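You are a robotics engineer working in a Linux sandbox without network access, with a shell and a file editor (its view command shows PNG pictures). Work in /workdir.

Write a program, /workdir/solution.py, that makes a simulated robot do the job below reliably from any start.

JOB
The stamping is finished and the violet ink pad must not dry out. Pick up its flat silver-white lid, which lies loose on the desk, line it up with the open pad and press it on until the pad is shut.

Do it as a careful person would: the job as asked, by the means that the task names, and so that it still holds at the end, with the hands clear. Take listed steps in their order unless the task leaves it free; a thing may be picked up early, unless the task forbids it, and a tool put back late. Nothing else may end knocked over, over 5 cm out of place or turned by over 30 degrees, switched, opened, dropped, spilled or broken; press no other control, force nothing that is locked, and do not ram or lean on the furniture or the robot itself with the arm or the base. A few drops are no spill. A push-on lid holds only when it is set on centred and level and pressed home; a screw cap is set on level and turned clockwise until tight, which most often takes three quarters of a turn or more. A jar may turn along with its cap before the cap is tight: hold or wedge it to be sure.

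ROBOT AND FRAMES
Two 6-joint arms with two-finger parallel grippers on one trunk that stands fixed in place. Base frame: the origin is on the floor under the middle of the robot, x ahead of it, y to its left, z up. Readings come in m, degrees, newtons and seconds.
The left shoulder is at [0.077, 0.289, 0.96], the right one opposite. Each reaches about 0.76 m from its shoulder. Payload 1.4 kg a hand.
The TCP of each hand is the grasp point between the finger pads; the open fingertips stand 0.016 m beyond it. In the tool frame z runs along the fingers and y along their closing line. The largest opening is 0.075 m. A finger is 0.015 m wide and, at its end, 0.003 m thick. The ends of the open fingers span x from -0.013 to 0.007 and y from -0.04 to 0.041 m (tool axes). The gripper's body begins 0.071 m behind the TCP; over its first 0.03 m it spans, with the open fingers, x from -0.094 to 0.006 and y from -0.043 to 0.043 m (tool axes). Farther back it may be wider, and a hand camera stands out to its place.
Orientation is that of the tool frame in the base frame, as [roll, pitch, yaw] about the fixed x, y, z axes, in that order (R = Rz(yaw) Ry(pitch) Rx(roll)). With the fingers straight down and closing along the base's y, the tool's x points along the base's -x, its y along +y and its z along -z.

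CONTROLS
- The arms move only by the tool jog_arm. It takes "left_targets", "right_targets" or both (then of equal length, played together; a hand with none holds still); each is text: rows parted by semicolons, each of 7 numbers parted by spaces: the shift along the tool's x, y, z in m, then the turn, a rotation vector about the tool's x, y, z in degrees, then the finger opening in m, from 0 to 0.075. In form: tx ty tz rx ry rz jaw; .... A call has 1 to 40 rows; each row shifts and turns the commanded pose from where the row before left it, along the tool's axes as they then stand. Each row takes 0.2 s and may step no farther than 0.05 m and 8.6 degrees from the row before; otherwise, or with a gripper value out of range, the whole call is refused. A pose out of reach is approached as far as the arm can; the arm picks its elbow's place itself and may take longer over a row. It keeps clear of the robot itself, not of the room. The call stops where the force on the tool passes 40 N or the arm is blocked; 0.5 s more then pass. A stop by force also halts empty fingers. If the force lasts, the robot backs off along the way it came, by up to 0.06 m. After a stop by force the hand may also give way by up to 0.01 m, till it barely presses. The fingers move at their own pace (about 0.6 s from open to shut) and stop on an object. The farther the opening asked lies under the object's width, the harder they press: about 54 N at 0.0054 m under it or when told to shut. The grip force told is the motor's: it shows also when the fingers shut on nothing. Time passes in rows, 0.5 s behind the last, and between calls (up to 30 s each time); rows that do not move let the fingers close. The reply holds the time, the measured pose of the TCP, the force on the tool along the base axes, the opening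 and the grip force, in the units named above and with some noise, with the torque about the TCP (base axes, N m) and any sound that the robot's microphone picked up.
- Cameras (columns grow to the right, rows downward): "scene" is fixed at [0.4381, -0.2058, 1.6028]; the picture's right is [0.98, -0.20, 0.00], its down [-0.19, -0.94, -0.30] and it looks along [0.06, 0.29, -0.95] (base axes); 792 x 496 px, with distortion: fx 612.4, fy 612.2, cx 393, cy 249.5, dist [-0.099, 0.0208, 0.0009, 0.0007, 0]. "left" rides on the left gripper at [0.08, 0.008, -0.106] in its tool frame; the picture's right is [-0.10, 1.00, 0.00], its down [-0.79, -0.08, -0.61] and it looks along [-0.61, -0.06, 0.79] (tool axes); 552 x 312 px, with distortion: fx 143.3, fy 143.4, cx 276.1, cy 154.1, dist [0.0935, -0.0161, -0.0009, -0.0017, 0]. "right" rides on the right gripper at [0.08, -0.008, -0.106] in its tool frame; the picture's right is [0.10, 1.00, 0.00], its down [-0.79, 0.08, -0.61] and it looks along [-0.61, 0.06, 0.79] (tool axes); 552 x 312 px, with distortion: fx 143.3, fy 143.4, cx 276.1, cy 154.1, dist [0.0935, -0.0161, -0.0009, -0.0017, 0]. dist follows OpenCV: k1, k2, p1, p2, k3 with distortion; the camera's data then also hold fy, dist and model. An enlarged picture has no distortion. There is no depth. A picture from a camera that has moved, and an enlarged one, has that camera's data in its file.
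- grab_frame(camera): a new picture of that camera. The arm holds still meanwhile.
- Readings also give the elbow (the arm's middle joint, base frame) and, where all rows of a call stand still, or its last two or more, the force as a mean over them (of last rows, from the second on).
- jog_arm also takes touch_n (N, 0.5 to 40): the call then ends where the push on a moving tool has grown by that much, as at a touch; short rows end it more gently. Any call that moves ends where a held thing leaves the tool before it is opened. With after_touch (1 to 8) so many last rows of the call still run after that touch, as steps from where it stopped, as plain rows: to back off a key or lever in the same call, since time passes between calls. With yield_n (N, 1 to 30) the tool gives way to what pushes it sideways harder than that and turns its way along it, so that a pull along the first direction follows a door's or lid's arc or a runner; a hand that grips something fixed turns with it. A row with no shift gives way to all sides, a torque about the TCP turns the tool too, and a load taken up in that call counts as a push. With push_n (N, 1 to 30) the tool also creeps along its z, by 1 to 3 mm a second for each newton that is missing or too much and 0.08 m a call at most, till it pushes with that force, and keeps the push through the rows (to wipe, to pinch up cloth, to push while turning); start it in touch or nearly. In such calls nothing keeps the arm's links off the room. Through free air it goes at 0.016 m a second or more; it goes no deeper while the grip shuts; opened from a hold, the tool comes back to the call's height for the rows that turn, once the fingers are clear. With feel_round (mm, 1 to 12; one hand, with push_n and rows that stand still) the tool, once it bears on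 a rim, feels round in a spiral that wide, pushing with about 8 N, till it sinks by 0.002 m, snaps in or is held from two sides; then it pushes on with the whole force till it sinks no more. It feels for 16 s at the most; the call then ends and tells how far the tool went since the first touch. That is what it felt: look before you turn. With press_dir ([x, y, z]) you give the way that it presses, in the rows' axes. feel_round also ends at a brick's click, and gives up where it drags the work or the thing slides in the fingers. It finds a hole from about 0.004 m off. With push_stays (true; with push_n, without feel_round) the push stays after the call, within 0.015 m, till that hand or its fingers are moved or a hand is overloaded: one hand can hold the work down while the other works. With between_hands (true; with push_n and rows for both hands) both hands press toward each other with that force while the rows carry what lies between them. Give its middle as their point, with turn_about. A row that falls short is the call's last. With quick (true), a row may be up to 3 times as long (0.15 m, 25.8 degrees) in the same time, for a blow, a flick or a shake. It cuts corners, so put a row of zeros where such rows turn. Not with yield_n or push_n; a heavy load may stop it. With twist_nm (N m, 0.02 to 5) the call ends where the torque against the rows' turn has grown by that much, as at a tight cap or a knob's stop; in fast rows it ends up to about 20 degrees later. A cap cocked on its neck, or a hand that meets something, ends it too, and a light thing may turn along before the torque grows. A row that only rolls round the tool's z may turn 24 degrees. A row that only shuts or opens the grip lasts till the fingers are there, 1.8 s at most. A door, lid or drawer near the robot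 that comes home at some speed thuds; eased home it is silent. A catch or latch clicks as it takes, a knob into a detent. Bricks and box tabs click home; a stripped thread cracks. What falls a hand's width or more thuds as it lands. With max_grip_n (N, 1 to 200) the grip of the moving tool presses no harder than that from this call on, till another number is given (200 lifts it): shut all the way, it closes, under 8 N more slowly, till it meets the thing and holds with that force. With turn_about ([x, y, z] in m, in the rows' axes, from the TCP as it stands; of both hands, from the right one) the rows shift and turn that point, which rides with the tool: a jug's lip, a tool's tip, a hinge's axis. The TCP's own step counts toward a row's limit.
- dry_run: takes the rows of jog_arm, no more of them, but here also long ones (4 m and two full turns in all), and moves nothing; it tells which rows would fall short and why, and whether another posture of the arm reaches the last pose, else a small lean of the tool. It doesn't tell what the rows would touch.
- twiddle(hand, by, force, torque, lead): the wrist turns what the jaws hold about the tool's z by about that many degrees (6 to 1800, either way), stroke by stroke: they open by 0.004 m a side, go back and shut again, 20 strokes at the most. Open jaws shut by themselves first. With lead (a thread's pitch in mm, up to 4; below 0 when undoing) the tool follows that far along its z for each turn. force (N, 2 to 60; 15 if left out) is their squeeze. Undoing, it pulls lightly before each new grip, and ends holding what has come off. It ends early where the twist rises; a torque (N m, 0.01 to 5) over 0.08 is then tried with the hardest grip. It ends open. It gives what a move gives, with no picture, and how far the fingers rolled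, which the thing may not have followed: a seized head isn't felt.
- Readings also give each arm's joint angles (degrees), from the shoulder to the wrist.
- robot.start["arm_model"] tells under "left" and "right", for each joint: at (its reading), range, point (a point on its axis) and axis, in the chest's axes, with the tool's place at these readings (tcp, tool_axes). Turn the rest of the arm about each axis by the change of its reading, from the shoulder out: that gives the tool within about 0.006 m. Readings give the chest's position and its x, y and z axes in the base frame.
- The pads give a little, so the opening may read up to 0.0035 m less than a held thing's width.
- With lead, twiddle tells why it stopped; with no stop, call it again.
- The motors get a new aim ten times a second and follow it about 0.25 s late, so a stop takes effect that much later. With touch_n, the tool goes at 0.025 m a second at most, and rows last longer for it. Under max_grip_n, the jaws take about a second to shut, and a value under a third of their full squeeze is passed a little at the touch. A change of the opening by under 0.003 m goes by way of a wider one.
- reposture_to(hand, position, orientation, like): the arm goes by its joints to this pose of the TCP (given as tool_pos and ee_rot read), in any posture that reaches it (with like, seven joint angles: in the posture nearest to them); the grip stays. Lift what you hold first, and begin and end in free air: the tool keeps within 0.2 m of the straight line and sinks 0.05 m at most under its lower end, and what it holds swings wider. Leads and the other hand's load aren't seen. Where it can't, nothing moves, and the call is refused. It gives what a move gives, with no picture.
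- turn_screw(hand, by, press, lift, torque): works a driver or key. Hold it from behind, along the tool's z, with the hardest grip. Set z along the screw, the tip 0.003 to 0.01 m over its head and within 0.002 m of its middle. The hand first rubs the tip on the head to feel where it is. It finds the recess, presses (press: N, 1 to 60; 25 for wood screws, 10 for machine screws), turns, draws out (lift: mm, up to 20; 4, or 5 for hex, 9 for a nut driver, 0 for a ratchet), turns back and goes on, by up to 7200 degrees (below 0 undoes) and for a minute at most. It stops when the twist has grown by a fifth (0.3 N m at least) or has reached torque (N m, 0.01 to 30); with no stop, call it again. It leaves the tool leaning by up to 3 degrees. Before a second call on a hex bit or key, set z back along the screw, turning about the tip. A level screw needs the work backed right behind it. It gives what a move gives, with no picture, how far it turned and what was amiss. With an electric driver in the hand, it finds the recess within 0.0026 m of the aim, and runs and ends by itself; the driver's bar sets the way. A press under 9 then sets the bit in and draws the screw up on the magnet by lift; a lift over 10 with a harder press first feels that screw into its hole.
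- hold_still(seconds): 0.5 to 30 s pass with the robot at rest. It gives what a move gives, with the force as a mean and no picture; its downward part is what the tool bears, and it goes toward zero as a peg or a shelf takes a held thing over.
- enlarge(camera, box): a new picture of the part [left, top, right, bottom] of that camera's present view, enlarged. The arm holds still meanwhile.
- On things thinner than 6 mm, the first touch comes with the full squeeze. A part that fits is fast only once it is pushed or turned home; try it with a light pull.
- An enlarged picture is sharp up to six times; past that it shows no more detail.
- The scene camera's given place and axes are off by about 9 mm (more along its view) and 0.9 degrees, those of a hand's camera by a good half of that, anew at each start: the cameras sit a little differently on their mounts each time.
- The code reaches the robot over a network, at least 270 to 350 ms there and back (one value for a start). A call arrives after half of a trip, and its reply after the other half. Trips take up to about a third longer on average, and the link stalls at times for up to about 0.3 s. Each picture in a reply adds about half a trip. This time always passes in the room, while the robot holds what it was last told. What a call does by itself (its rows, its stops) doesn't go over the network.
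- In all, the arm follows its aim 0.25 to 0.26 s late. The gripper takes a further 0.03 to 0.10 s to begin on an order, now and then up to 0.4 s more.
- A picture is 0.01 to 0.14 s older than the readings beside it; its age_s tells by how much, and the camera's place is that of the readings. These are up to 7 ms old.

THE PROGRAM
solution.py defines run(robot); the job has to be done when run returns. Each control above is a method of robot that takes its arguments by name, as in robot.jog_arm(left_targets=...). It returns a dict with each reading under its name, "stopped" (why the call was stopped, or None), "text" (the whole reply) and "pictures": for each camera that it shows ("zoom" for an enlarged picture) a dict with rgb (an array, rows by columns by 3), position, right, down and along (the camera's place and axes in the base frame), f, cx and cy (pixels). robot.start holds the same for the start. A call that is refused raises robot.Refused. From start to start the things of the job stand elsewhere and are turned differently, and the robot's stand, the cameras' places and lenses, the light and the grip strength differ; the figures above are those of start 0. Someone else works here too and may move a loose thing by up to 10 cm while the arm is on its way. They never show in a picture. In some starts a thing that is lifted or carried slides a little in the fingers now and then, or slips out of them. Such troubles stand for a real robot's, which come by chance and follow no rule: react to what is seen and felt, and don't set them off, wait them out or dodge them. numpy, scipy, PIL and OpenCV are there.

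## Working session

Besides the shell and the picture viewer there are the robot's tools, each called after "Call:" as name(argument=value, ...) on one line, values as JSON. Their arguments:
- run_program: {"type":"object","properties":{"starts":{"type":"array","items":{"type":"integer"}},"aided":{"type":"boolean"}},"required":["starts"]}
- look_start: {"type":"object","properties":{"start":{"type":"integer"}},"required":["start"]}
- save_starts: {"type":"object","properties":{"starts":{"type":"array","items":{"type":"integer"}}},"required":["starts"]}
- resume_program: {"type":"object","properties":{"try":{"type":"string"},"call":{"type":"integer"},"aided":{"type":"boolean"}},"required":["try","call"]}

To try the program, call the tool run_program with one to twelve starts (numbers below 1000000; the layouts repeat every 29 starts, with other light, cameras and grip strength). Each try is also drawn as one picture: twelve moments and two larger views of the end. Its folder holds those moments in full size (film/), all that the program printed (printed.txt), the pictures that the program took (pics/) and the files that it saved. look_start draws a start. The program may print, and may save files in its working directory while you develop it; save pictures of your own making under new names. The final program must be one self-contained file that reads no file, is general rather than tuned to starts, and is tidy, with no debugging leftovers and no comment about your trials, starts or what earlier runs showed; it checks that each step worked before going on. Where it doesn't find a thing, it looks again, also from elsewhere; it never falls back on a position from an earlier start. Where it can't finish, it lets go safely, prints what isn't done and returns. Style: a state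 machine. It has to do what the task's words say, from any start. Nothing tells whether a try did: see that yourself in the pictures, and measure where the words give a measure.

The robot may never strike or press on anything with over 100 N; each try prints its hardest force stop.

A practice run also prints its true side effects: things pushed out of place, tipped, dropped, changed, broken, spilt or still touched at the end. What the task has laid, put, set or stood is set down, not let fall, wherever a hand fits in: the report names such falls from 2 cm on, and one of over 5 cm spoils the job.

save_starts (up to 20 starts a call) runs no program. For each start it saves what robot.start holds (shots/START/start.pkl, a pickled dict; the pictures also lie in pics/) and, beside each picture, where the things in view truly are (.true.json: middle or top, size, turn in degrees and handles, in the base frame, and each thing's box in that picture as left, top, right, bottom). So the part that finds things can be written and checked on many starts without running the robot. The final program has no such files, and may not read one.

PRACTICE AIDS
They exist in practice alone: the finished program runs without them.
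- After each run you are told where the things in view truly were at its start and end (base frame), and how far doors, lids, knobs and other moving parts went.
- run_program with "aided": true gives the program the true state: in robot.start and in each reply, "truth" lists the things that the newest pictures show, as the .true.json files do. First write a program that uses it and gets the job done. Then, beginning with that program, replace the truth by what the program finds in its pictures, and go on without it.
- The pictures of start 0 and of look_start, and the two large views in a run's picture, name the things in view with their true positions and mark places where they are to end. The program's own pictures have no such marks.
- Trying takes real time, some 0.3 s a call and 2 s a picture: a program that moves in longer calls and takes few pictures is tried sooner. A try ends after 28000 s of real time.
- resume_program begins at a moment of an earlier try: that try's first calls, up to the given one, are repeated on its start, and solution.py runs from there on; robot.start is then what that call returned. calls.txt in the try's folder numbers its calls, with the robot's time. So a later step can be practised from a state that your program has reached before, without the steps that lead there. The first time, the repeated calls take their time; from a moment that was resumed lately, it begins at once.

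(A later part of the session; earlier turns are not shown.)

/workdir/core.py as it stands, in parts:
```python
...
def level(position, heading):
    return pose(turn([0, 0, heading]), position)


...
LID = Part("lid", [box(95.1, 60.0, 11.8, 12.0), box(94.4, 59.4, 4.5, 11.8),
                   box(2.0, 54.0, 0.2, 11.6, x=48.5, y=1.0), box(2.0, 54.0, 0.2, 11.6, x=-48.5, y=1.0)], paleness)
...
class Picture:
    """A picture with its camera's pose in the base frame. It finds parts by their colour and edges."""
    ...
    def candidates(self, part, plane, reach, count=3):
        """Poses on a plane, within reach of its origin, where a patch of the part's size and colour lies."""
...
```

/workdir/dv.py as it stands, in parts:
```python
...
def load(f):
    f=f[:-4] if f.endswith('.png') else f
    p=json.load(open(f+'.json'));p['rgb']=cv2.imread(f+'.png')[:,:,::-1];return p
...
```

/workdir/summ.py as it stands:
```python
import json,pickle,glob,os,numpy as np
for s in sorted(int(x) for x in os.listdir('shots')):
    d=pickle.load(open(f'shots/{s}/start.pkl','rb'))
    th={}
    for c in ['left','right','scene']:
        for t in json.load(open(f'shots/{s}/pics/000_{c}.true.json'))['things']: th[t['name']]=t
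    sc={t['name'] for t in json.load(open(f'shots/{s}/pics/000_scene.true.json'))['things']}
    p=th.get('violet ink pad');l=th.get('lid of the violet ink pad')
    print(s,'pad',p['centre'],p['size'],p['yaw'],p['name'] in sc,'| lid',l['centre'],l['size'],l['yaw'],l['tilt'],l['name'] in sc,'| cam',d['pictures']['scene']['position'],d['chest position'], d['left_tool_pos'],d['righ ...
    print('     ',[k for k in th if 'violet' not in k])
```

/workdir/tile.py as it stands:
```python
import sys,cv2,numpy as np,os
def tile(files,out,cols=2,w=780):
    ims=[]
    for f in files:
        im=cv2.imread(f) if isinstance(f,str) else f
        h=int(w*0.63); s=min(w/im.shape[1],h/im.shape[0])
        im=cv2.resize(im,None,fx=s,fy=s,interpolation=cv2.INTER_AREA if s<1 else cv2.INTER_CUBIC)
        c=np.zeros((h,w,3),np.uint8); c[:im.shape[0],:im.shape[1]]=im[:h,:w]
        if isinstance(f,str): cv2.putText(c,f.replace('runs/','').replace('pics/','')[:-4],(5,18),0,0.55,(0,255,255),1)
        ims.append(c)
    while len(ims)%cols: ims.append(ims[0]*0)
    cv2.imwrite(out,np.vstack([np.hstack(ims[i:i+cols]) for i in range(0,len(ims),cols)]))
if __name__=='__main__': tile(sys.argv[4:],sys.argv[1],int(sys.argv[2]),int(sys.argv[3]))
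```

View /workdir/start0/pics/000_scene.png

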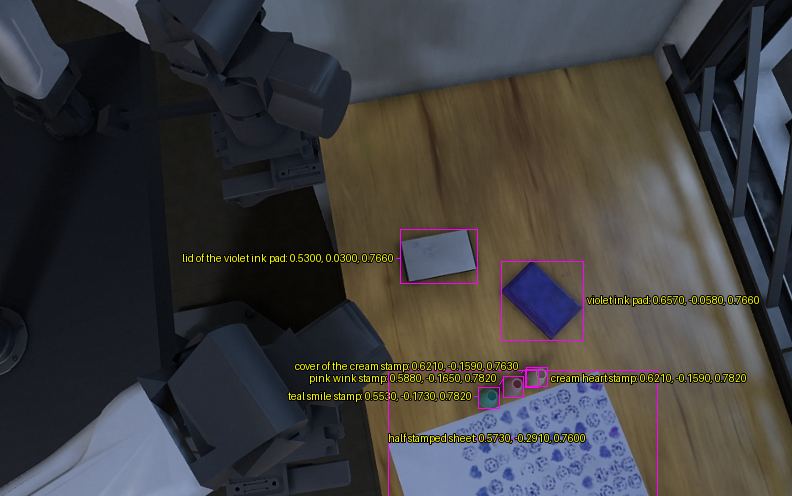

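```bash
cd /workdir && cat runs/011_start8/printed.txt | cut -c1-260; ls runs/011_start8 | grep -v '^d0' | grep -v '^d1'
```

```text
True [  1.1   0.6 -11.7  -0.1  -0.   -0.1]
1 0.06 0.84 [481.9  76.6 761.6  -0.3  -0.9  -1.6] [0.2 1.4 5.2 0.1 0.  1.7]
2 0.025 0.81 [481.4  76.2 761.1  -0.4  -0.6  -1.8] [ 0.5 -0.5  4.6 -0.  -0.3  0.5]
3 0.025 0.8 [481.1  76.4 761.4  -0.5  -0.6  -1.8] [ 0.1 -1.1 -0.6 -0.  -0.4 -0.3]
4 0 0.75 [480.8  75.9 761.4  -0.5  -0.8  -1.9] [-1.4 -0.6  0.6  0.4  0.1  0. ]
0.0586 27.6 [ 0.7 -0.4  1.8]
5 gripped held [ -6.7  -0.1   5.9 179.9  29.9 180. ] 0.79 [ 0.7 -0.4  1.8]
6 lifted held [ -6.8  -0.    6.  179.8  30.  180. ] 0.81 [-4.2  1.2 -1.1]
7 beside held [  -7.     0.     6.1  179.9   29.9 -179.9] 0.88 pad [410.6 -53.9 763.6   0.2   1.5 148.3] 0.74 158 ERR [-5.5 76.  24.3  0.4  1.8  2.4] [-2.   1.7 -0.2]
8 near held [  -6.8    0.     5.9  179.8   29.8 -179.9] 0.86 pad [412.7 -53.1 763.8   0.4   1.3 148.4] 0.71 128 ERR [-3.7 28.9 26.1  0.2 -0.3  0. ] [-0.6 -0.5  1. ]
9 hover held [  -6.9    0.     5.9  179.8   29.8 -179.9] 0.74 pad [412.8 -54.1 764.2   0.4   1.3 148.5] 0.87 28 ERR [-0.8 -0.3 11.8 -0.1  0.1 -0.2] [ 0.6 -1.3  1. ]
10 hover held [  -6.9    0.     5.9  179.8   29.8 -179.9] 0.76 pad [410.6 -53.  762.1   0.3   1.3 148.4] 0.69 39 ERR [ 2.6 -1.7 16.  -0.1  0.1  0.3] [-0.2  0.6  1.5]
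13 (0, 0) [-2.1  0.4 11.6 -0.3  0.1 -0.1] [-1.1  1.4  6.1 -0.3  0.1 -0.1] [ 0.1  0.8  5.  -0.5 -0.5 -0.1] 4.6 [ 5.7 29.9] [411.  -54.2 148.3]
16 (1, 0) [ 4.6 -0.1 15.5  0.2 -0.2  0.3] [ 6.5 -0.9 14.4  0.1 -0.5  0.3] [ 8.9 -2.  10.8  0.1  1.7  0.3] 6.2 [ 5.6 32.4] [407.8 -50.8 148.3]
19 (-1, 0) [-3.1  0.5 10.   0.   0.2 -0.2] [-0.3  1.   5.3 -0.2 -0.3 -0.2] [ 1.   0.3  4.3 -0.3 -0.8 -0. ] 3.7 [ 5.4 32.5] [407.4 -52.2 148.2]
22 (2, 0) [ 4.6 -0.2 16.  -0.  -0.2  0.1] [ 6.4 -0.9 16.4 -0.2 -0.6  0. ] [ 7.8 -1.6 11.7 -0.   2.6 -0. ] 6.6 [ 5.1 36. ] [404.1 -49.8 148.2]
25 (-2, 0) [-1.  -4.4 11.4 -0.2  0.1  0.1] [ 1.6 -4.4 10.5 -0.3 -0.4  0.2] [ 3.2 -4.3  9.7 -0.3 -0.5  0.2] 7.2 [ 5.2 36.7] [405.2 -48.3 147.9]
28 (3, 0) [-0.3 -1.9  9.6  0.3  0.3  0.1] [ 2.3 -2.   8.8  0.1 -0.4  0.1] [ 4.  -1.6  8.1 -0.1 -1.   0.1] 7.9 [ 5.1 36.9] [405.9 -49.8 148. ]
31 (-3, 0) [-2.  -3.  10.5 -0.2 -0.2 -0. ] [-1.  -3.1 10.3 -0.4 -0.6  0. ] [ 1.6 -2.7  9.6 -0.5 -1.1  0.1] 6.6 [ 5.2 36.6] [405.3 -48.5 147.6]
34 (0.5, 0) [ 0.   1.  11.2  0.   0.2 -0.1] [ 2.1  0.6  8.8 -0.  -0.3  0. ] [ 3.8 -0.2  8.3 -0.2 -1.1 -0.1] 5.3 [ 5.1 36.7] [405.2 -49.8 147.6]
37 (-0.5, 0) [ 0.3 -1.8 13.9  0.2 -0.1  0.2] [ 1.1 -1.9 10.9  0.2 -0.3  0.1] [ 4.6 -1.1  9.  -0.1 -1.2  0.1] 4.8 [ 5.1 36.8] [403.6 -48.3 147.7]
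40 (0, 1) [-1.3 -0.1 10.8 -0.1  0.  -0.1] [-0.8  1.2  5.9 -0.2 -0.  -0.2] [ 1.4  0.2  4.4 -0.5 -0.9 -0.1] 3.7 [ 5.1 36.9] [402.9 -49.4 147.7]
43 (0, -1) [ 2.7 -3.4 14.6  0.  -0.1 -0.1] [ 4.  -3.2 12.9 -0.1 -0.5 -0. ] [ 6.4 -2.7 11.5 -0.2 -1.1 -0.1] 5.6 [ 5.1 37.1] [401.8 -48.  147.7]
46 (0, 2) [-0.9  1.9 11.5  0.2 -0.1  0.1] [-0.3  0.7  5.4  0.2 -0.2  0.1] [ 2.3 -0.5  4.  -0.1 -1.   0.1] 3.2 [ 5.1 37.1] [403.4 -47.8 147.6]
49 (0, -2) [ 2.2 -4.6 14.6 -0.2  0.   0.1] [ 3.5 -4.9 13.1 -0.2 -0.4  0.1] [ 6.2 -4.3 11.6 -0.3 -0.9 -0. ] 5.9 [ 5.1 37.2] [401.3 -45.5 147.7]
52 (0, 3) [-0.9  2.1 11.2 -0.1 -0.  -0.1] [-0.6  0.8  5.4 -0.2 -0.1 -0. ] [ 2.5 -0.5  3.9 -0.4 -1.2  0.1] 3.3 [ 5.2 37.2] [402.9 -45.  147.6]
55 (0, -3) [ 2.9 -5.5 13.5  0.1 -0.  -0.1] [ 4.1 -5.3 12.9 -0.1 -0.6 -0. ] [ 6.6 -4.9 10.5 -0.1  0.  -0. ] 6.5 [ 5.  38.5] [401.1 -43.5 147.5]
58 (0, 4) [-0.8  4.3 10.8  0.1  0.1 -0. ] [ 2.2  3.4  8.3 -0.1 -0.7 -0.1] [ 4.2  3.1  7.7 -0.4 -1.2 -0. ] 5.1 [ 4.9 38.6] [400.8 -44.  147.5]
61 (0, -4) [-0.8 -3.9 10.8 -0.2 -0.1  0.1] [ 0.7 -3.9  8.1 -0.3 -0.5  0.1] [ 3.8 -3.4  7.5 -0.5 -1.4  0.2] 5.6 [ 5.  38.6] [400.9 -46.5 147.5]
64 (0, 0) [ 0.6 -1.3 11.4  0.2  0.2 -0.2] [ 2.3 -1.7  7.7  0.1 -0.  -0.1] [ 4.6 -1.8  7.3 -0.1 -0.9 -0.2] 6.5 [ 5.  38.7] [399.7 -45.8 147.6]
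67 (0, 0) [ 2.3 -2.  14.5 -0.  -0.1  0. ] [ 1.7 -1.9 10.1 -0.1 -0.2 -0. ] [ 4.7 -1.4  8.7 -0.3 -0.9 -0.1] 4.6 [ 4.9 38.8] [397.8 -45.5 147.5]
69 seat held [  -5.8   -0.2    4.9 -179.5   38.8 -179.8] 0.72 pad [398.1 -45.7 764.4  -0.1   1.2 147.6] 0.74 41 ERR [ 4.8 -1.4  9.  -0.4 -1.4 -0. ] [-3.2  1.6  6.4]
72 seat held [  -6.    -0.1    5.  -179.5   38.9 -179.8] 0.78 pad [396.8 -44.6 766.6  -0.    1.2 147.6] 0.82 29 ERR [ 4.4 -1.3  2.7 -0.  -1.   0.1] [-3.6  3.6  5.9]
73 open held [  -6.    -0.1    4.7 -179.7   39.4 -179.4] 0.72 pad [396.9 -44.6 767.   -0.    1.2 147.6] 0.84 28 ERR [ 4.2 -1.9  2.7 -0.3 -0.4 -0.6] [-1.2 -0.4  1.5]
74 after [401.  -47.9 770.   -0.1  -1.4 -33.3] 0.77 tip [ -15.6    1.3   38.2  179.7   37.6 -179.6] [ 0.5 -0.5 -1.7] [('vio', [0.4, -0.042, 0.766], 58.0, 0), ('lid', [0.401, -0.04, 0.771], -122.0, 0)] [[0.765, 0.777]]
75 over [400.9 -46.6 768.3  -0.4  -1.2 -33.4] 0.79 tip [  1.9  -1.5  21.8 179.6  30.7 179.9] [ 1.9 -2.7  2.1] [('vio', [0.4, -0.042, 0.766], 58.0, 0), ('lid', [0.401, -0.04, 0.771], -122.0, 0)] [[0.765, 0.777]]
76 over [400.7 -46.9 768.1  -0.4  -1.2 -33.5] 0.79 tip [   0.3    0.8   16.9 -179.9   29.9 -180. ] [ 0.1 -0.4  1.9] [('vio', [0.4, -0.042, 0.766], 58.0, 0), ('lid', [0.401, -0.04, 0.771], -122.0, 0)] [[0.765, 0.777]]
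77 touch [401.1 -47.7 767.9  -0.4  -1.1 -33.7] 0.79 tip [   0.3    0.9   14.2 -179.7   30.4 -179.7] [ 0.3 -0.2  2.4] [('vio', [0.401, -0.042, 0.766], 58.0, 0), ('lid', [0.402, -0.041, 0.771], -122.0, 0)] [[0.765, 0.777]]
78 press 3 lag 18 [400.6 -47.9 767.8  -0.3  -1.1 -33.8] 0.78 tip [   0.2    0.9   14.1 -179.6   30.6 -179.7] [-0.6 -0.5  2.9] [('vio', [0.401, -0.042, 0.766], 58.0, 0), ('lid', [0.402, -0.041, 0.771], -122.0, 0)] [[0.765, 0.777]]
79 press 6 lag 34 [399.3 -47.4 766.1  -0.4  -1.1 -33.8] 0.71 tip [   0.     0.9   14.1 -179.6   30.6 -179.6] [ 0.6 -1.9  5.5] [('vio', [0.4, -0.042, 0.766], 58.0, 0), ('lid', [0.402, -0.04, 0.77], -122.0, 0)] [[0.764, 0.776]]
80 press 9 lag 53 [398.9 -47.2 765.1  -0.4  -1.  -33.8] 0.71 tip [  -0.     0.9   14.  -179.6   30.7 -179.7] [-0.1  0.8  9. ] [('vio', [0.4, -0.042, 0.766], 58.0, 0), ('lid', [0.402, -0.04, 0.77], -122.0, 0)] [[0.764, 0.776]]
81 press 12 lag 71 [398.2 -46.8 764.3  -0.4  -0.8 -33.8] 0.71 tip [   0.1    0.9   13.8 -179.4   31.2 -179.6] [ 1.4 -1.9 12.1] [('vio', [0.4, -0.042, 0.766], 58.0, 0), ('lid', [0.402, -0.04, 0.77], -122.0, 0)] [[0.764, 0.776]]
82 press 15 lag 88 [396.9 -45.8 763.3  -0.3  -0.4 -33.9] 0.7 tip [  -0.1    0.9   13.9 -179.4   31.3 -179.6] [-1.9  0.6 14.4] [('vio', [0.4, -0.042, 0.766], 58.0, 0), ('lid', [0.402, -0.04, 0.77], -122.0, 0)] [[0.764, 0.776]]
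83 press 18 lag 105 [396.  -45.9 762.4  -0.4  -0.3 -34. ] 0.7 tip [   0.     0.9   13.7 -179.3   31.5 -179.6] [ 1.3 -0.8 18. ] [('vio', [0.4, -0.042, 0.766], 58.0, 0), ('lid', [0.402, -0.04, 0.77], -122.0, 0)] [[0.764, 0.776]]
84 press 21 lag 122 [395.  -45.5 761.6  -0.4  -0.1 -34.1] 0.7 tip [  -0.     0.9   13.8 -179.3   31.7 -179.5] [-1.9  0.7 20. ] [('vio', [0.4, -0.042, 0.766], 58.0, 0), ('lid', [0.402, -0.04, 0.77], -122.0, 0)] [[0.764, 0.776]]
85 press 24 lag 136 [393.4 -43.5 759.3  -0.4   0.3 -34.1] 0.7 tip [  -0.1    0.9   13.7 -179.3   31.8 -179.5] [-0.4 -0.9 23. ] [('vio', [0.4, -0.042, 0.766], 58.0, 0), ('lid', [0.402, -0.04, 0.77], -122.0, 0)] [[0.764, 0.776]]
  TEXT time: 305.1 | left joints allow a turn about the tool's z of: [130.0, -110.0] | stops so far: 1 | stopped in row 5 (left hand): the arm was blocked (hand on something outside); the commanded pose is now the measured one
86 press 27 lag 0 [400.2 -49.5 767.   -0.4  -0.7 -34.2] 0.65 tip [   2.3    0.5   14.2 -178.9   33.9 -179. ] [0.4 0.2 2.2] [('vio', [0.402, -0.043, 0.766], 58.0, 0), ('lid', [0.403, -0.041, 0.77], -122.0, 0)] [[0.764, 0.776]]
87 end [396.  -44.5 767.3  -0.5  -1.1 -34. ] 0.79 tip [  -4.3   -0.4   55.7 -179.7   29.6 -179.9] [ 1.4 -0.9 -1.4] [('vio', [0.396, -0.037, 0.766], 58.0, 0), ('lid', [0.397, -0.035, 0.77], -122.0, 0)] [[0.764, 0.776]]
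88 regrip [396.3 -42.7 766.7  -0.5  -1.4 -33.8] 0.74 tip [-13.8  -3.7  -1.7 179.8  26.5 179.5] [-0.5 -0.2  3.4] [('vio', [0.396, -0.037, 0.766], 58.0, 0), ('lid', [0.397, -0.035, 0.77], -122.0, 0)] [[0.764, 0.776]]
89 regrip [396.3 -42.6 767.1  -0.4  -1.4 -33.8] 0.73 tip [ -5.1  -0.7   2.3 179.7  28.8 179.7] [-0.6 -0.5  1.9] [('vio', [0.396, -0.037, 0.766], 58.0, 0), ('lid', [0.397, -0.035, 0.77], -122.0, 0)] [[0.764, 0.776]]
90 regrip [396.5 -42.5 766.8  -0.3  -1.4 -33.8] 0.72 tip [  -5.5    0.6    5.7 -180.    29.1 -179.9] [-0.7 -0.3  1.9] [('vio', [0.396, -0.037, 0.766], 58.0, 0), ('lid', [0.397, -0.035, 0.77], -122.0, 0)] [[0.764, 0.776]]
[('vio', [0.389, -0.029, 0.772], 57.0, 3), ('lid', [0.39, -0.027, 0.775], -123.0, 3)]
calls.txt
film
film.png
log.pkl
pics
printed.txt
solution.py
```

```bash
cd /workdir && python3 -c "
import pickle
s,L=pickle.load(open('runs/011_start8/log.pkl','rb'))
print(L[-3]['reply'].keys())
print(L[-3]['reply']['text'])
import collections
c=collections.Counter()
for l in L:
    for t in l['reply']['text'].split('\n'):
        if not t.startswith(('left_','right_','chest','time')): c[t[:150]]+=1
print(c)
print(s['text'][:1500])
"; python3 summ.py 2>/dev/null | head -45
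```

```text
dict_keys(['stopped', 'text', 'time', 'left_tool_pos', 'left_ee_rot', 'left_force', 'left_moment', 'left_finger_gap', 'left_grip_force', 'left_joint angles', 'left_elbow', 'right_tool_pos', 'right_ee_rot', 'right_force', 'right_moment', 'right_finger_gap', 'right_grip_force', 'right_joint angles', 'right_elbow', "left joints allow a turn about the tool's z of", 'chest position', 'chest axes', 'stops so far', 'truth'])
time: 324.3
left_tool_pos: [0.3917, -0.0376, 0.7897]
left_ee_rot: [-179.6, 30.5, 146.5]
left_force: [-0.7, -0.3, 1.9]
left_moment: [0.03, 0.03, 0.04]
left_finger_gap: 0.075
left_grip_force: 0.1
left_joint angles: [46.7, 38.7, 0.0, 100.6, 10.8, 96.2, 11.3]
left_elbow: [0.1869, 0.1652, 1.1661]
right_tool_pos: [0.1946, -0.2785, 0.9962]
right_ee_rot: [-179.9, -0.3, -175.2]
right_force: [1.1, 0.4, -0.2]
right_moment: [-0.01, 0.01, 0.03]
right_finger_gap: 0.075
right_grip_force: 0.2
right_joint angles: [8.1, -19.7, 0.0, 117.2, 82.8, 90.1, 3.3]
right_elbow: [-0.008, -0.31, 1.2088]
left joints allow a turn about the tool's z of: [130.0, -110.0]
chest position: [-0.0001, 0.0001, 0.9599]
chest axes: [[1.0, 0.0, 0.0], [0.0, 1.0, 0.0], [0.0, 0.0, 1.0]]
stops so far: 1
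Counter({"left joints allow a turn about the tool's z of: [130.0, -100.0]": 65, "left joints allow a turn about the tool's z of: [130.0, -110.0]": 44, 'stops so far: 1': 8, "left joints allow a turn about the tool's z of: [150.0, -90.0]": 7, "right joints allow a turn about the tool's z of: [100.0, -110.0]": 1, 'heard: snap': 1, 'stopped in row 5 (left hand): the arm was blocked (hand on something outside); the commanded pose is now the measured one': 1})
time: 0.0
left_tool_pos: [0.3513, 0.1786, 0.9295]
left_ee_rot: [-179.5, 0.1, 180.0]
left_force: [0.4, -0.2, 0.3]
left_moment: [0.02, 0.02, 0.0]
left_finger_gap: 0.075
left_grip_force: 0.0
left_joint angles: [19.7, 19.1, 0.0, 93.6, 67.0, 89.5, 19.7]
left_elbow: [0.16, 0.2639, 1.2091]
right_tool_pos: [0.2564, -0.0947, 1.0113]
right_ee_rot: [179.4, 0.1, -180.0]
right_force: [-0.7, 0.7, 0.2]
right_moment: [0.01, 0.01, 0.0]
right_finger_gap: 0.075
right_grip_force: 0.1
right_joint angles: [40.3, 9.6, 0.0, 87.0, 83.0, 89.6, 40.3]
right_elbow: [0.1089, -0.259, 1.2201]
chest position: [-0.0001, 0.0001, 0.9599]
chest axes: [[1.0, 0.0, 0.0], [0.0, 1.0, 0.0], [0.0, 0.0, 1.0]]
0 pad [0.657, -0.058, 0.766] [0.064, 0.095, 0.012] 33.0 True | lid [0.53, 0.03, 0.766] [0.06, 0.099, 0.012] -90.0 0 True | cam [ 0.4381 -0.2058  1.6028] [0.0001, -0.0002, 0.9601] [0.315, 0.1091, 0.9852] [0.2895, -0.1642, 0.9984]
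      ['teal smile stamp', 'pink wink stamp', 'half stamped sheet', 'cream heart stamp', 'cover of the cream stamp']
1 pad [0.412, -0.052, 0.766] [0.064, 0.095, 0.012] -120.0 True | lid [0.48, 0.08, 0.766] [0.06, 0.099, 0.012] -90.0 0 True | cam [0.1275 0.1399 1.5843] [0.0001, 0.0, 0.96] [0.3675, 0.2194, 0.9293] [0.3158, -0.1031, 0.9292]
      ['teal smile stamp', 'cover of the teal stamp', 'pink wink stamp', 'cover of the pink stamp', 'cream heart stamp', 'half stamped sheet', 'cover of the cream stamp']
2 pad [0.493, -0.014, 0.766] [0.064, 0.095, 0.012] 87.0 True | lid [0.48, 0.08, 0.766] [0.06, 0.099, 0.012] -90.0 0 True | cam [ 0.409  -0.0194  1.5767] [-0.0001, 0.0, 0.9601] [0.356, 0.1698, 0.9294] [0.304, -0.1359, 0.9706]
      ['teal smile stamp', 'cover of the teal stamp', 'pink wink stamp', 'cover of the pink stamp', 'half stamped sheet', 'cream heart stamp', 'cover of the cream stamp']
3 pad [0.377, -0.003, 0.766] [0.064, 0.095, 0.012] -90.0 True | lid [0.48, 0.08, 0.766] [0.06, 0.099, 0.012] -90.0 0 True | cam [0.0497 0.1302 1.9031] [0.0, -0.0001, 0.9601] [0.3366, 0.2094, 0.951] [0.3148, -0.1119, 0.983]
      ['teal smile stamp', 'cover of the teal stamp', 'pink wink stamp', 'cover of the pink stamp', 'cream heart stamp', 'half stamped sheet', 'cover of the cream stamp']
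4 pad [0.54, -0.07, 0.766] [0.064, 0.095, 0.012] 158.0 True | lid [0.48, 0.03, 0.766] [0.06, 0.099, 0.012] -90.0 0 True | cam [0.1847 0.0156 1.5891] [-0.0002, 0.0, 0.9599] [0.3543, 0.1744, 0.9297] [0.2972, -0.1487, 1.0161]
      ['teal smile stamp', 'cover of the teal stamp', 'pink wink stamp', 'cover of the pink stamp', 'cream heart stamp', 'half stamped sheet', 'cover of the cream stamp']
5 pad [0.607, -0.078, 0.766] [0.064, 0.095, 0.012] 94.0 True | lid [0.53, 0.03, 0.766] [0.06, 0.099, 0.012] -90.0 0 True | cam [ 0.2564 -0.0052  1.5832] [0.0001, -0.0001, 0.9599] [0.3716, 0.1325, 0.929] [0.3636, -0.1515, 0.9291]
      ['teal smile stamp', 'cover of the teal stamp', 'pink wink stamp', 'cover of the pink stamp', 'cream heart stamp', 'half stamped sheet']
6 pad [0.57, -0.017, 0.766] [0.064, 0.095, 0.012] -105.0 True | lid [0.53, 0.08, 0.766] [0.06, 0.099, 0.012] -90.0 0 True | cam [0.19   0.0658 1.9003] [0.0, -0.0, 0.9601] [0.361, 0.1611, 0.9541] [0.3593, -0.1613, 0.9292]
      ['teal smile stamp', 'cover of the teal stamp', 'pink wink stamp', 'half stamped sheet', 'cover of the pink stamp', 'cream heart stamp']
7 pad [0.418, -0.048, 0.766] [0.064, 0.095, 0.012] 28.0 True | lid [0.48, 0.08, 0.766] [0.06, 0.099, 0.012] -90.0 0 True | cam [0.182  0.0279 1.5755] [-0.0001, 0.0001, 0.96] [0.3024, 0.1399, 1.0156] [0.3171, -0.1013, 0.9652]
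      ['teal smile stamp', 'pink wink stamp', 'cream heart stamp', 'half stamped sheet']
8 pad [0.413, -0.049, 0.766] [0.064, 0.095, 0.012] 60.0 True | lid [0.48, 0.08, 0.766] [0.06, 0.099, 0.012] -90.0 0 True | cam [0.1021 0.1052 1.5659] [-0.0001, 0.0001, 0.9599] [0.3513, 0.1786, 0.9295] [0.2564, -0.0947, 1.0113]
      ['teal smile stamp', 'cover of the teal stamp', 'pink wink stamp', 'cover of the pink stamp', 'cream heart stamp', 'half stamped sheet', 'cover of the cream stamp']
9 pad [0.491, 0.008, 0.766] [0.064, 0.095, 0.012] 49.0 True | lid [0.53, 0.13, 0.766] [0.06, 0.099, 0.012] -90.0 0 True | cam [0.2586 0.1229 1.5669] [-0.0001, 0.0, 0.96] [0.3518, 0.1787, 0.9652] [0.3176, -0.0944, 0.93]
      ['teal smile stamp', 'cover of the teal stamp', 'pink wink stamp', 'cover of the pink stamp', 'half stamped sheet', 'cream heart stamp', 'cover of the cream stamp']
10 pad [0.535, -0.032, 0.766] [0.064, 0.095, 0.012] -85.0 True | lid [0.48, 0.08, 0.766] [0.06, 0.099, 0.012] -90.0 0 True | cam [0.19   0.0738 1.5612] [0.0001, 0.0, 0.96] [0.2959, 0.1522, 0.9707] [0.3125, -0.1133, 0.9612]
      ['teal smile stamp', 'cover of the teal stamp', 'pink wink stamp', 'cover of the pink stamp', 'cream heart stamp', 'half stamped sheet', 'cover of the cream stamp']
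11 pad [0.504, -0.02, 0.766] [0.064, 0.095, 0.012] 77.0 True | lid [0.48, 0.08, 0.766] [0.06, 0.099, 0.012] -90.0 0 True | cam [0.1622 0.0704 1.5505] [0.0001, 0.0002, 0.9601] [0.2956, 0.1518, 1.0163] [0.2604, -0.0815, 1.0133]
      ['teal smile stamp', 'pink wink stamp', 'cream heart stamp', 'half stamped sheet']
12 pad [0.541, -0.01, 0.766] [0.064, 0.095, 0.012] -107.0 True | lid [0.48, 0.08, 0.766] [0.06, 0.099, 0.012] -90.0 0 True | cam [0.1849 0.0354 1.5571] [-0.0, 0.0001, 0.96] [0.2933, 0.1596, 1.0109] [0.305, -0.1353, 0.9715]
      ['teal smile stamp', 'cover of the teal stamp', 'pink wink stamp', 'cover of the pink stamp', 'half stamped sheet', 'cream heart stamp', 'cover of the cream stamp']
13 pad [0.473, -0.007, 0.766] [0.064, 0.095, 0.012] -167.0 True | lid [0.53, 0.13, 0.766] [0.06, 0.099, 0.012] -90.0 0 True | cam [0.2821 0.076  1.5789] [0.0, -0.0, 0.9601] [0.351, 0.1804, 0.9651] [0.3177, -0.0977, 0.9294]
      ['teal smile stamp', 'cover of the teal stamp', 'pink wink stamp', 'cover of the pink stamp', 'half stamped sheet', 'cream heart stamp', 'cover of the cream stamp']
14 pad [0.539, -0.027, 0.766] [0.064, 0.095, 0.012] -50.0 True | lid [0.48, 0.08, 0.766] [0.06, 0.099, 0.012] -90.0 0 True | cam [ 0.1574 -0.0876  1.5459] [0.0, -0.0001, 0.9599] [0.3007, 0.1445, 0.9762] [0.3633, -0.1537, 0.9295]
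      ['teal smile stamp', 'cover of the teal stamp', 'pink wink stamp', 'half stamped sheet', 'cream heart stamp']
15 pad [0.436, -0.056, 0.766] [0.064, 0.095, 0.012] -13.0 True | lid [0.48, 0.08, 0.766] [0.06, 0.099, 0.012] -90.0 0 True | cam [0.1906 0.1128 1.5648] [0.0, -0.0001, 0.9599] [0.2993, 0.1467, 0.9841] [0.3026, -0.1396, 0.9693]
      ['teal smile stamp', 'cover of the teal stamp', 'pink wink stamp', 'cover of the pink stamp', 'half stamped sheet', 'cream heart stamp', 'cover of the cream stamp']
16 pad [0.493, 0.0, 0.766] [0.064, 0.095, 0.012] 79.0 True | lid [0.53, 0.13, 0.766] [0.06, 0.099, 0.012] -90.0 0 True | cam [0.1698 0.0856 1.5411] [-0.0001, -0.0002, 0.9601] [0.2773, 0.1848, 1.0124] [0.3164, -0.0975, 0.9299]
      ['teal smile stamp', 'cover of the teal stamp', 'pink wink stamp', 'cover of the pink stamp', 'half stamped sheet', 'cream heart stamp', 'cover of the cream stamp']
17 pad [0.595, -0.026, 0.766] [0.064, 0.095, 0.012] -88.0 True | lid [0.48, 0.08, 0.766] [0.06, 0.099, 0.012] -90.0 0 True | cam [ 0.1832 -0.0286  1.5686] [0.0, -0.0, 0.9601] [0.3609, 0.1599, 0.93] [0.3091, -0.1274, 0.9636]
      ['teal smile stamp', 'cover of the teal stamp', 'pink wink stamp', 'cover of the pink stamp', 'half stamped sheet', 'cream heart stamp', 'cover of the cream stamp']
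18 pad [0.437, -0.053, 0.766] [0.064, 0.095, 0.012] 68.0 True | lid [0.53, 0.08, 0.766] [0.06, 0.099, 0.012] -90.0 0 True | cam [0.3218 0.1003 1.5839] [-0.0002, 0.0001, 0.9599] [0.3631, 0.1531, 0.9295] [0.3188, -0.0966, 0.9295]
      ['teal smile stamp', 'cover of the teal stamp', 'pink wink stamp', 'cover of the pink stamp', 'half stamped sheet', 'cream heart stamp', 'cover of the cream stamp']
19 pad [0.442, -0.058, 0.766] [0.064, 0.095, 0.012] -127.0 True | lid [0.53, 0.08, 0.766] [0.06, 0.099, 0.012] -90.0 0 True | cam [0.23   0.1529 1.5697] [0.0001, -0.0001, 0.9599] [0.3554, 0.1702, 0.9293] [0.3073, -0.1299, 1.0076]
      ['teal smile stamp', 'cover of the teal stamp', 'pink wink stamp', 'cover of the pink stamp', 'half stamped sheet', 'cream heart stamp', 'cover of the cream stamp']
20 pad [0.488, -0.058, 0.766] [0.064, 0.095, 0.012] 83.0 True | lid [0.53, 0.08, 0.766] [0.06, 0.099, 0.012] -90.0 0 True | cam [0.1719 0.0536 1.5587] [0.0001, 0.0, 0.9602] [0.3451, 0.1935, 0.9514] [0.3009, -0.1445, 0.9968]
      ['teal smile stamp', 'cover of the teal stamp', 'pink wink stamp', 'cover of the pink stamp', 'half stamped sheet', 'cream heart stamp', 'cover of the cream stamp']
21 pad [0.554, -0.016, 0.766] [0.064, 0.095, 0.012] -76.0 True | lid [0.53, 0.08, 0.766] [0.06, 0.099, 0.012] -90.0 0 True | cam [ 0.1958 -0.0398  1.5328] [0.0, -0.0, 0.96] [0.3103, 0.1248, 0.9507] [0.3132, -0.1136, 0.9913]
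      ['teal smile stamp', 'pink wink stamp', 'half stamped sheet', 'cream heart stamp']
22 pad [0.572, -0.029, 0.766] [0.064, 0.095, 0.012] 100.0 True | lid [0.58, 0.08, 0.766] [0.06, 0.099, 0.012] -90.0 0 True | cam [0.2807 0.0199 1.5796] [-0.0001, 0.0001, 0.96] [0.3365, 0.2075, 0.9289] [0.301, -0.1409, 1.0008]
```

```bash
cd /workdir && python3 -c "
import pickle,glob
for f in sorted(glob.glob('runs/*/log.pkl')):
    try: s,L=pickle.load(open(f,'rb'))
    except Exception as e: print(f,e);continue
    for i,l in enumerate(L):
        r=l['reply']
        if 'heard' in r['text']: print(f,i,l['shot'],r.get('heard'),r['left_force'],[t for t in r['text'].split('\n') if 'heard' in t])
"; grep -l heard runs/*/calls.txt; tail -5 runs/011_start8/calls.txt | cut -c1-200; python3 summ.py | grep pad | cut -c1-95 | sed -n 24,29p
```

```text
225 324.8 s enlarge
226 325.6 s grab_frame
227 327.9 s jog_arm
228 330.0 s jog_arm
229 330.4 s grab_frame
23 pad [0.431, -0.07, 0.766] [0.064, 0.095, 0.012] -173.0 True | lid [0.53, 0.03, 0.766] [0.06,
24 pad [0.506, -0.087, 0.766] [0.064, 0.095, 0.012] -156.0 True | lid [0.58, 0.03, 0.766] [0.06
25 pad [0.539, -0.027, 0.766] [0.064, 0.095, 0.012] -117.0 True | lid [0.53, 0.08, 0.766] [0.06
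26 pad [0.451, 0.022, 0.766] [0.064, 0.095, 0.012] 99.0 True | lid [0.53, 0.13, 0.766] [0.06, 0
27 pad [0.428, -0.042, 0.766] [0.064, 0.095, 0.012] 93.0 True | lid [0.53, 0.08, 0.766] [0.06, 
28 pad [0.52, -0.022, 0.766] [0.064, 0.095, 0.012] 84.0 True | lid [0.48, 0.08, 0.766] [0.06, 0Traceback (most recent call last):
  File "<string>", line 7, in <module>
    r=l['reply']
      ~^^^^^^^^^
TypeError: tuple indices must be integers or slices, not str
```

```bash
cd /workdir && python3 -c "
import pickle,glob
for f in sorted(glob.glob('runs/01*/log.pkl'))+sorted(glob.glob('runs/009*/log.pkl')):
    s,L=pickle.load(open(f,'rb'))
    for i,l in enumerate(L):
        r=l['reply']
        if 'heard' in r['text']: print(f,i,l['shot'],repr(r.get('heard')),r['left_force'],[t for t in r['text'].split('\n') if 'heard' in t])
"; cat summ.py; python3 -c "
import json
for t in json.load(open('shots/8/pics/000_scene.true.json')): print(t)
" 2>/dev/null | cut -c1-600 || ls shots/8/pics
```

```text
runs/010_start39/log.pkl 25 22 'snap' [-0.3, -0.2, 2.1] ['heard: snap']
runs/011_start8/log.pkl 102 78 'snap' [0.6, -1.9, 5.5] ['heard: snap']
import json,pickle,glob,os,numpy as np
for s in sorted(int(x) for x in os.listdir('shots')):
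    d=pickle.load(open(f'shots/{s}/start.pkl','rb'))
    th={}
    for c in ['left','right','scene']:
        for t in json.load(open(f'shots/{s}/pics/000_{c}.true.json'))['things']: th[t['name']]=t
    sc={t['name'] for t in json.load(open(f'shots/{s}/pics/000_scene.true.json'))['things']}
    p=th.get('violet ink pad');l=th.get('lid of the violet ink pad')
    print(s,'pad',p['centre'],p['size'],p['yaw'],p['name'] in sc,'| lid',l['centre'],l['size'],l['yaw'],l['tilt'],l['name'] in sc,'| cam',d['pictures']['scene']['position'],d['chest position'], d['left_tool_pos'],d['right_tool_pos'])
    print('     ',[k for k in th if 'violet' not in k])
time_s
things
```

```bash
cd /workdir && cut -c1-250 runs/010_start39/printed.txt | sed -n 8,40p; sed -n '/^def run/,$p' runs/010_start39/solution.py; python3 -c "
import json
for t in json.load(open('shots/8/pics/000_scene.true.json'))['things']: print(t)
" | cut -c1-700
```

```text
6 gripped held [  -5.1    0.1    6.  -179.8   29.9  179.9] 0.78 [-0.4 -0.3  0.5]
7 lifted held [  -5.2    0.1    6.1 -179.9   29.9  179.9] 0.78 [ 3.9 -1.9 -2.7]
8 beside held [  -5.3    0.1    6.1 -179.8   29.8  179.9] 0.87 pad [532.9 -34.3 757.    2.4  -1.1   3.9] 0.83 118 ERR [ 0.8 75.1 32.7 -2.7  1.1  0.8] [-7.9  5.3  0. ]
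9 near held [  -5.3    0.1    6.1 -179.8   29.8  179.9] 0.85 pad [534.9 -32.4 760.5   2.2  -0.8   3.9] 0.8 99 ERR [-2.4 28.4 22.5  0.3 -0.3  0. ] [ 0.7 -1.4  1.9]
10 hover held [  -5.2    0.1    6.1 -179.8   29.9  179.8] 0.81 pad [536.  -33.1 761.5   2.2  -0.8   4. ] 0.94 28 ERR [-1.1  0.8 12.  -0.  -0.  -0. ] [ 1.2 -1.3  1.2]
11 hover held [  -5.3    0.1    6.1 -179.8   29.9  179.8] 0.8 pad [536.  -33.1 761.4   2.2  -0.8   4. ] 0.95 29 ERR [-0.4  0.8 11.4  0.  -0.   0.1] [-3.1  3.   0.3]
12 hover held [  -5.2    0.     6.1 -179.8   29.9  179.8] 0.81 pad [536.  -33.1 761.5   2.1  -0.8   4. ] 0.81 39 ERR [-0.3  0.8 12.4 -0.   0.2  0. ] [ 1.  -0.5  1.3]
13 hover held [  -5.2    0.     6.1 -179.7   29.8  179.8] 0.81 pad [536.1 -33.1 761.7   2.2  -0.8   3.9] 0.8 38 ERR [-0.6 -0.1 12.9  0.3 -0.  -0.1] [ 5.7 -5.8  1.4]
14 down held [  -5.1    0.     6.  -179.7   29.9  179.8] 0.81 pad [536.1 -33.1 761.6   2.2  -0.8   4. ] 0.78 38 ERR [ 0.4 -0.5 11.2  0.1 -0.1 -0. ] [-2.7  2.3  1.4]
15 down held [  -5.1    0.     6.  -179.8   29.9  179.8] 0.8 pad [535.9 -33.3 761.7   2.1  -0.8   4. ] 0.95 28 ERR [ 0.3  0.1  7.9  0.1 -0.1 -0.1] [ 0.9 -1.2  1.8]
16 down held [  -5.2    0.     6.1 -179.8   29.9  179.8] 0.79 pad [535.3 -32.5 761.8   2.1  -0.8   3.9] 0.94 29 ERR [ 0.5 -0.6  4.6  0.2  0.  -0. ] [-2.3  1.3  2.4]
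17 down held [  -5.    -0.     5.9 -179.8   29.9  179.8] 0.79 pad [535.4 -32.4 761.5   2.2  -0.8   3.9] 0.95 29 ERR [ 0.7 -0.7  4.7  0.1 -0.1  0. ] [-0.3  1.3  1.6]
18 down held [  -4.9   -0.1    5.9 -179.8   29.9  179.8] 0.79 pad [536.3 -33.2 761.5   2.2  -0.8   4. ] 0.93 29 ERR [ 0.7 -0.8  4.6 -0.1 -0.2 -0.1] [-1.4 -1.1  3.7]
[('vio', [0.535, -0.031, 0.766], -85.0, 0), ('lid', [0.536, -0.034, 0.771], -85.0, 0)]
19 open held [  -5.     0.5    0.9 -180.    29.8  179.6] 0.76 pad [536.6 -33.1 761.9   2.2  -0.8   4. ] 0.95 29 ERR [-0.4 -0.4  5.1 -0.2  0.1 -0. ] [-4.8  3.4  2.2]
[('vio', [0.535, -0.031, 0.766], -85.0, 0), ('lid', [0.536, -0.034, 0.771], -84.0, 0)]
20 after [537.6 -32.5 766.7   2.   -0.6   2.8] 0.82 tip [  -9.4    3.6   32.6  179.    28.9 -179.8] [-8.6  7.8 -1.9] [('vio', [0.535, -0.031, 0.766], -85.0, 0), ('lid', [0.536, -0.033, 0.771], -85.0, 0)]
21 over [537.8 -32.6 765.9   2.1  -0.7   3. ] 0.83 tip [   0.     0.8   16.7 -179.9   29.9  180. ] [-2.3  0.3  0.6] [('vio', [0.535, -0.031, 0.766], -85.0, 0), ('lid', [0.536, -0.033, 0.771], -85.0, 0)]
22 over [537.3 -32.8 764.8   2.2  -0.7   3. ] 0.83 tip [   0.8   -0.3   16.5 -179.7   29.9 -179.9] [ 1.9 -2.   1.7] [('vio', [0.535, -0.031, 0.766], -85.0, 0), ('lid', [0.536, -0.033, 0.771], -85.0, 0)]
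23 press [537.8 -33.1 765.8   2.2  -0.7   3.2] 0.81 tip [   1.4   -0.5   14.1 -179.5   30.1 -179.9] [-0.3 -0.2  2.1] [('vio', [0.536, -0.031, 0.766], -85.0, 0), ('lid', [0.536, -0.033, 0.771], -85.0, 0)]
24 press [539.1 -34.2 765.5   2.2  -0.6   3.1] 0.81 tip [   1.7   -0.6   13.7 -179.1   30.6 -179.7] [-1.6 -0.5  3.1] [('vio', [0.537, -0.032, 0.766], -85.0, 0), ('lid', [0.538, -0.034, 0.771], -85.0, 0)]
25 press [541.8 -36.  765.    2.3  -0.7   3.1] 0.8 tip [   1.6   -0.6   13.9 -178.5   31.1 -179.5] [ 1.3 -2.9  4.5] [('vio', [0.54, -0.034, 0.766], -85.0, 0), ('lid', [0.541, -0.036, 0.771], -85.0, 0)]
26 press [544.5 -37.4 765.1   2.2  -0.6   3.1] 0.8 tip [   1.7   -0.6   13.6 -178.    31.8 -179.1] [ 3.  -3.8  6.3] [('vio', [0.543, -0.036, 0.766], -85.0, 0), ('lid', [0.543, -0.038, 0.771], -85.0, 0)]
27 press [546.7 -39.4 764.7   2.3  -0.6   3.2] 0.79 tip [   1.8   -0.6   13.5 -177.3   32.4 -178.8] [ 1.4 -2.9  7.5] [('vio', [0.546, -0.037, 0.766], -85.0, 0), ('lid', [0.546, -0.04, 0.771], -85.0, 0)]
28 press [550.1 -41.6 764.5   2.4  -0.7   3.4] 0.77 tip [   1.8   -0.7   13.4 -176.4   33.2 -178.5] [ 5.6 -5.2  7.9] [('vio', [0.549, -0.04, 0.766], -85.0, 0), ('lid', [0.55, -0.042, 0.771], -85.0, 0)]
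29 press [551.3 -42.4 764.1   2.4  -0.7   3.4] 0.76 tip [   1.8   -0.7   13.4 -176.2   33.5 -178.3] [-3.1  0.8  9.4] [('vio', [0.551, -0.04, 0.766], -85.0, 0), ('lid', [0.551, -0.043, 0.771], -85.0, 0)]
30 press [555.3 -44.8 764.6   2.3  -0.5   3.4] 0.77 tip [   2.7   -1.3   12.7 -175.3   34.8 -177.6] [ 0.4 -2.   9.8] [('vio', [0.556, -0.043, 0.766], -85.0, 0), ('lid', [0.556, -0.046, 0.771], -85.0, 0)]
31 press [559.2 -47.3 763.6   2.3  -0.8   3.3] 0.77 tip [   1.4   -0.4   13.5 -174.8   35.  -177.2] [-6.1  3.4 10.6] [('vio', [0.558, -0.045, 0.766], -85.0, 0), ('lid', [0.559, -0.047, 0.771], -85.0, 0)]
32 press [562.9 -49.5 763.1   2.3  -0.7   3.4] 0.76 tip [   1.4   -0.4   13.5 -173.9   35.9 -176.7] [-2.1  0.  11. ] [('vio', [0.562, -0.047, 0.766], -85.0, 0), ('lid', [0.563, -0.049, 0.771], -85.0, 0)]
33 press [567.1 -52.3 762.7   2.3  -0.7   3.5] 0.75 tip [   1.4   -0.3   13.3 -173.1   36.8 -176.2] [-6.5  3.8 11.7] [('vio', [0.567, -0.049, 0.766], -85.0, 0), ('lid', [0.567, -0.052, 0.771], -85.0, 0)]
34 press [569.8 -53.8 762.7   2.4  -0.7   3.9] 0.74 tip [   1.7   -0.7   13.1 -172.1   37.6 -175.9] [-2.3  0.7 12.3] [('vio', [0.57, -0.051, 0.766], -84.0, 0), ('lid', [0.571, -0.054, 0.771], -85.0, 0)]
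35 press [574.1 -56.4 762.3   2.3  -0.7   3.6] 0.74 tip [   1.4   -0.3   13.2 -171.6   38.3 -175.2] [-5.   3.7 13.4] [('vio', [0.574, -0.053, 0.766], -84.0, 0), ('lid', [0.574, -0.056, 0.771], -85.0, 0)]
36 press [579.2 -59.9 761.9   2.3  -0.7   3.8] 0.73 tip [   1.4   -0.2   13.2 -170.4   39.4 -174.4] [-6.   3.4 13.1] [('vio', [0.58, -0.057, 0.766], -84.0, 0), ('lid', [0.58, -0.059, 0.771], -85.0, 0)]
def run(robot):
    s=X(robot);A=s.A
    for i in range(8):
        A.settle(s.goal(0,0,0.013));s.see('hover')
        if i>1 and abs(s.err[:2]).max()<0.8*MM: break
    down=-s.pad[:3,2]
    for i in range(5):
        r=A.follow([shift(*down*d)@A.aim for d in (0.001,0.002,0.003)]);s.see('down')
    print(tr(robot.grab_frame(camera='left')))
    A.set_fingers(0.07);s.see('open');lid=A.tool@s.held
    print(tr(robot.grab_frame(camera='left')))
    A.move(shift(z=0.05)@A.aim,pace=0.01)
    def view(txt):
        p=A.look(corners(LID,lid),14);p.cover(Fingers(A.gap),A.tool,5);f=p.fit(LID,[lid],spread(0.003,0.003,DEG,DEG))
        print(shot(p,[(LID,f.pose)],txt),txt,six(f.pose),round(f.support,2),'tip',six(inverse(f.pose)@A.tool@TIP),A.force,tr(robot.grab_frame(camera='left')));return f.pose
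    lid=view('after');A.set_fingers(0.0)
    for i in range(2): A.settle(lid@leaning(s.tilt,0,0.016));lid=view('over')
    for i in range(20):
        r=A.follow([shift(*down*d)@A.aim for d in (0.002,0.004,0.006)]);lid=view('press')
        if r['stopped'] or A.force[2]>30:break
    print(r['text'])
    A.move(shift(z=0.06)@A.tool,pace=0.01);view('end')
    savelog(robot)
{'name': 'violet ink pad', 'centre': [0.413, -0.049, 0.766], 'size': [0.064, 0.095, 0.012], 'yaw': 60.0, 'tilt': 0, 'foot_top_z': [0.76, 0.772], 'box': [394, 227, 449, 297]}
{'name': 'lid of the violet ink pad', 'centre': [0.48, 0.08, 0.766], 'size': [0.06, 0.099, 0.012], 'yaw': -90.0, 'tilt': 0, 'foot_top_z': [0.76, 0.772], 'box': [290, 212, 349, 286]}
{'name': 'teal smile stamp', 'centre': [0.503, -0.123, 0.782], 'size': [0.026, 0.025, 0.04], 'yaw': -90.0, 'tilt': 0, 'foot_top_z': [0.762, 0.802], 'box': [438, 176, 455, 198]}
{'name': 'cover of the teal stamp', 'centre': [0.503, -0.123, 0.763], 'size': [0.026, 0.026, 0.006], 'yaw': -90.0, 'tilt': 0, 'foot_top_z': [0.76, 0.766]}
{'name': 'pink wink stamp', 'centre': [0.538, -0.115, 0.782], 'size': [0.026, 0.025, 0.04], 'yaw': -50.0, 'tilt': 0, 'foot_top_z': [0.762, 0.802], 'box': [425, 158, 443, 182]}
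{'name': 'cover of the pink stamp', 'centre': [0.538, -0.115, 0.763], 'size': [0.026, 0.026, 0.006], 'yaw': -50.0, 'tilt': 0, 'foot_top_z': [0.76, 0.766], 'box': [425, 177, 442, 184]}
{'name': 'cream heart stamp', 'centre': [0.571, -0.109, 0.782], 'size': [0.026, 0.025, 0.04], 'yaw': -100.0, 'tilt': 0, 'foot_top_z': [0.762, 0.802], 'box': [414, 141, 431, 165]}
{'name': 'half stamped sheet', 'centre': [0.523, -0.241, 0.76], 'corners': [[0.684, -0.327, 0.76], [0.658, -0.119, 0.761], [0.363, -0.155, 0.76], [0.389, -0.364, 0.76]], 'top_z': 0.761, 'own_corners': [[0.363, -0.155, 0.76], [0.389, -0.364, 0.76], [0.684, -0.327, 0.76], [0.658, -0.119, 0.761]], 'lies_open': 1.0, 'box': [408, 69, 626, 269]}
{'name': 'cover of the cream stamp', 'centre': [0.571, -0.109, 0.763], 'size': [0.026, 0.026, 0.006], 'yaw': -100.0, 'tilt': 0, 'foot_top_z': [0.76, 0.766], 'box': [413, 159, 431, 167]}
```

```bash
cd /workdir && python3 tile.py mine/a.png 4 400 $(for i in 1 3 4 6 11 13 15 17 22 24 30 35; do echo shots/$i/pics/000_scene.png; done) && cat > t15.py <<'E'
from dv import *
import core
def tru(s,n):
    for c in ['scene','left','right']:
        for t in json.load(open(f'shots/{s}/pics/000_{c}.true.json'))['things']:
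            if t['name']==n: return level(np.r_[t['centre'][:2],0.76],np.radians(t['yaw']+90))
L=lambda x:np.log(x+12)
V={'pale':paleness,
 'b':lambda c:L(c.min(axis=-1))-0.6*L(c[...,0]),
 'c':lambda c:L(c.min(axis=-1))-L(c.max(axis=-1))+0.3*L(c.min(axis=-1)),
 'd':lambda c:L(np.minimum(c[...,1],c[...,2]))-0.7*L(c[...,0]),
}
if __name__=='__main__':
  for k,fn in V.items():
    out=[]
    for s in range(40):
        d=pickle.load(open(f'shots/{s}/start.pkl','rb'));p=Picture(d['pictures']['scene']);T=tru(s,'lid of the violet ink pad')
        LID.colour=fn
        c=p.candidates(LID,level((0.52,0,0.76),0),0.26,5)
        r=[i for i,x in enumerate(c) if np.linalg.norm((x-T)[:2,3])<0.04]
        out.append(r[0] if r else '-')
    print(k,*out)
E
time python3 t15.py
```

```text
pale 0 2 0 2 0 0 0 1 1 - 1 1 1 0 2 2 - 0 0 0 1 2 0 3 1 0 0 0 0 0 1 0 - 0 2 1 0 0 0 0
b 0 0 0 0 0 0 0 0 1 0 0 0 0 0 1 0 1 0 0 0 0 0 0 0 0 0 0 0 0 0 0 0 - 0 1 0 0 0 0 0
c 0 1 0 0 0 - 0 2 - - 0 1 0 0 - 0 - 2 0 1 - - - - - 1 0 0 0 - 0 0 - 0 - - 0 0 0 0
d 0 0 0 0 0 0 0 0 0 0 0 0 0 0 0 0 1 0 0 0 0 0 0 0 0 0 0 0 0 0 0 0 3 0 0 0 0 0 0 0
real	2m25.494s
user	2m23.249s
sys	0m0.657s
```

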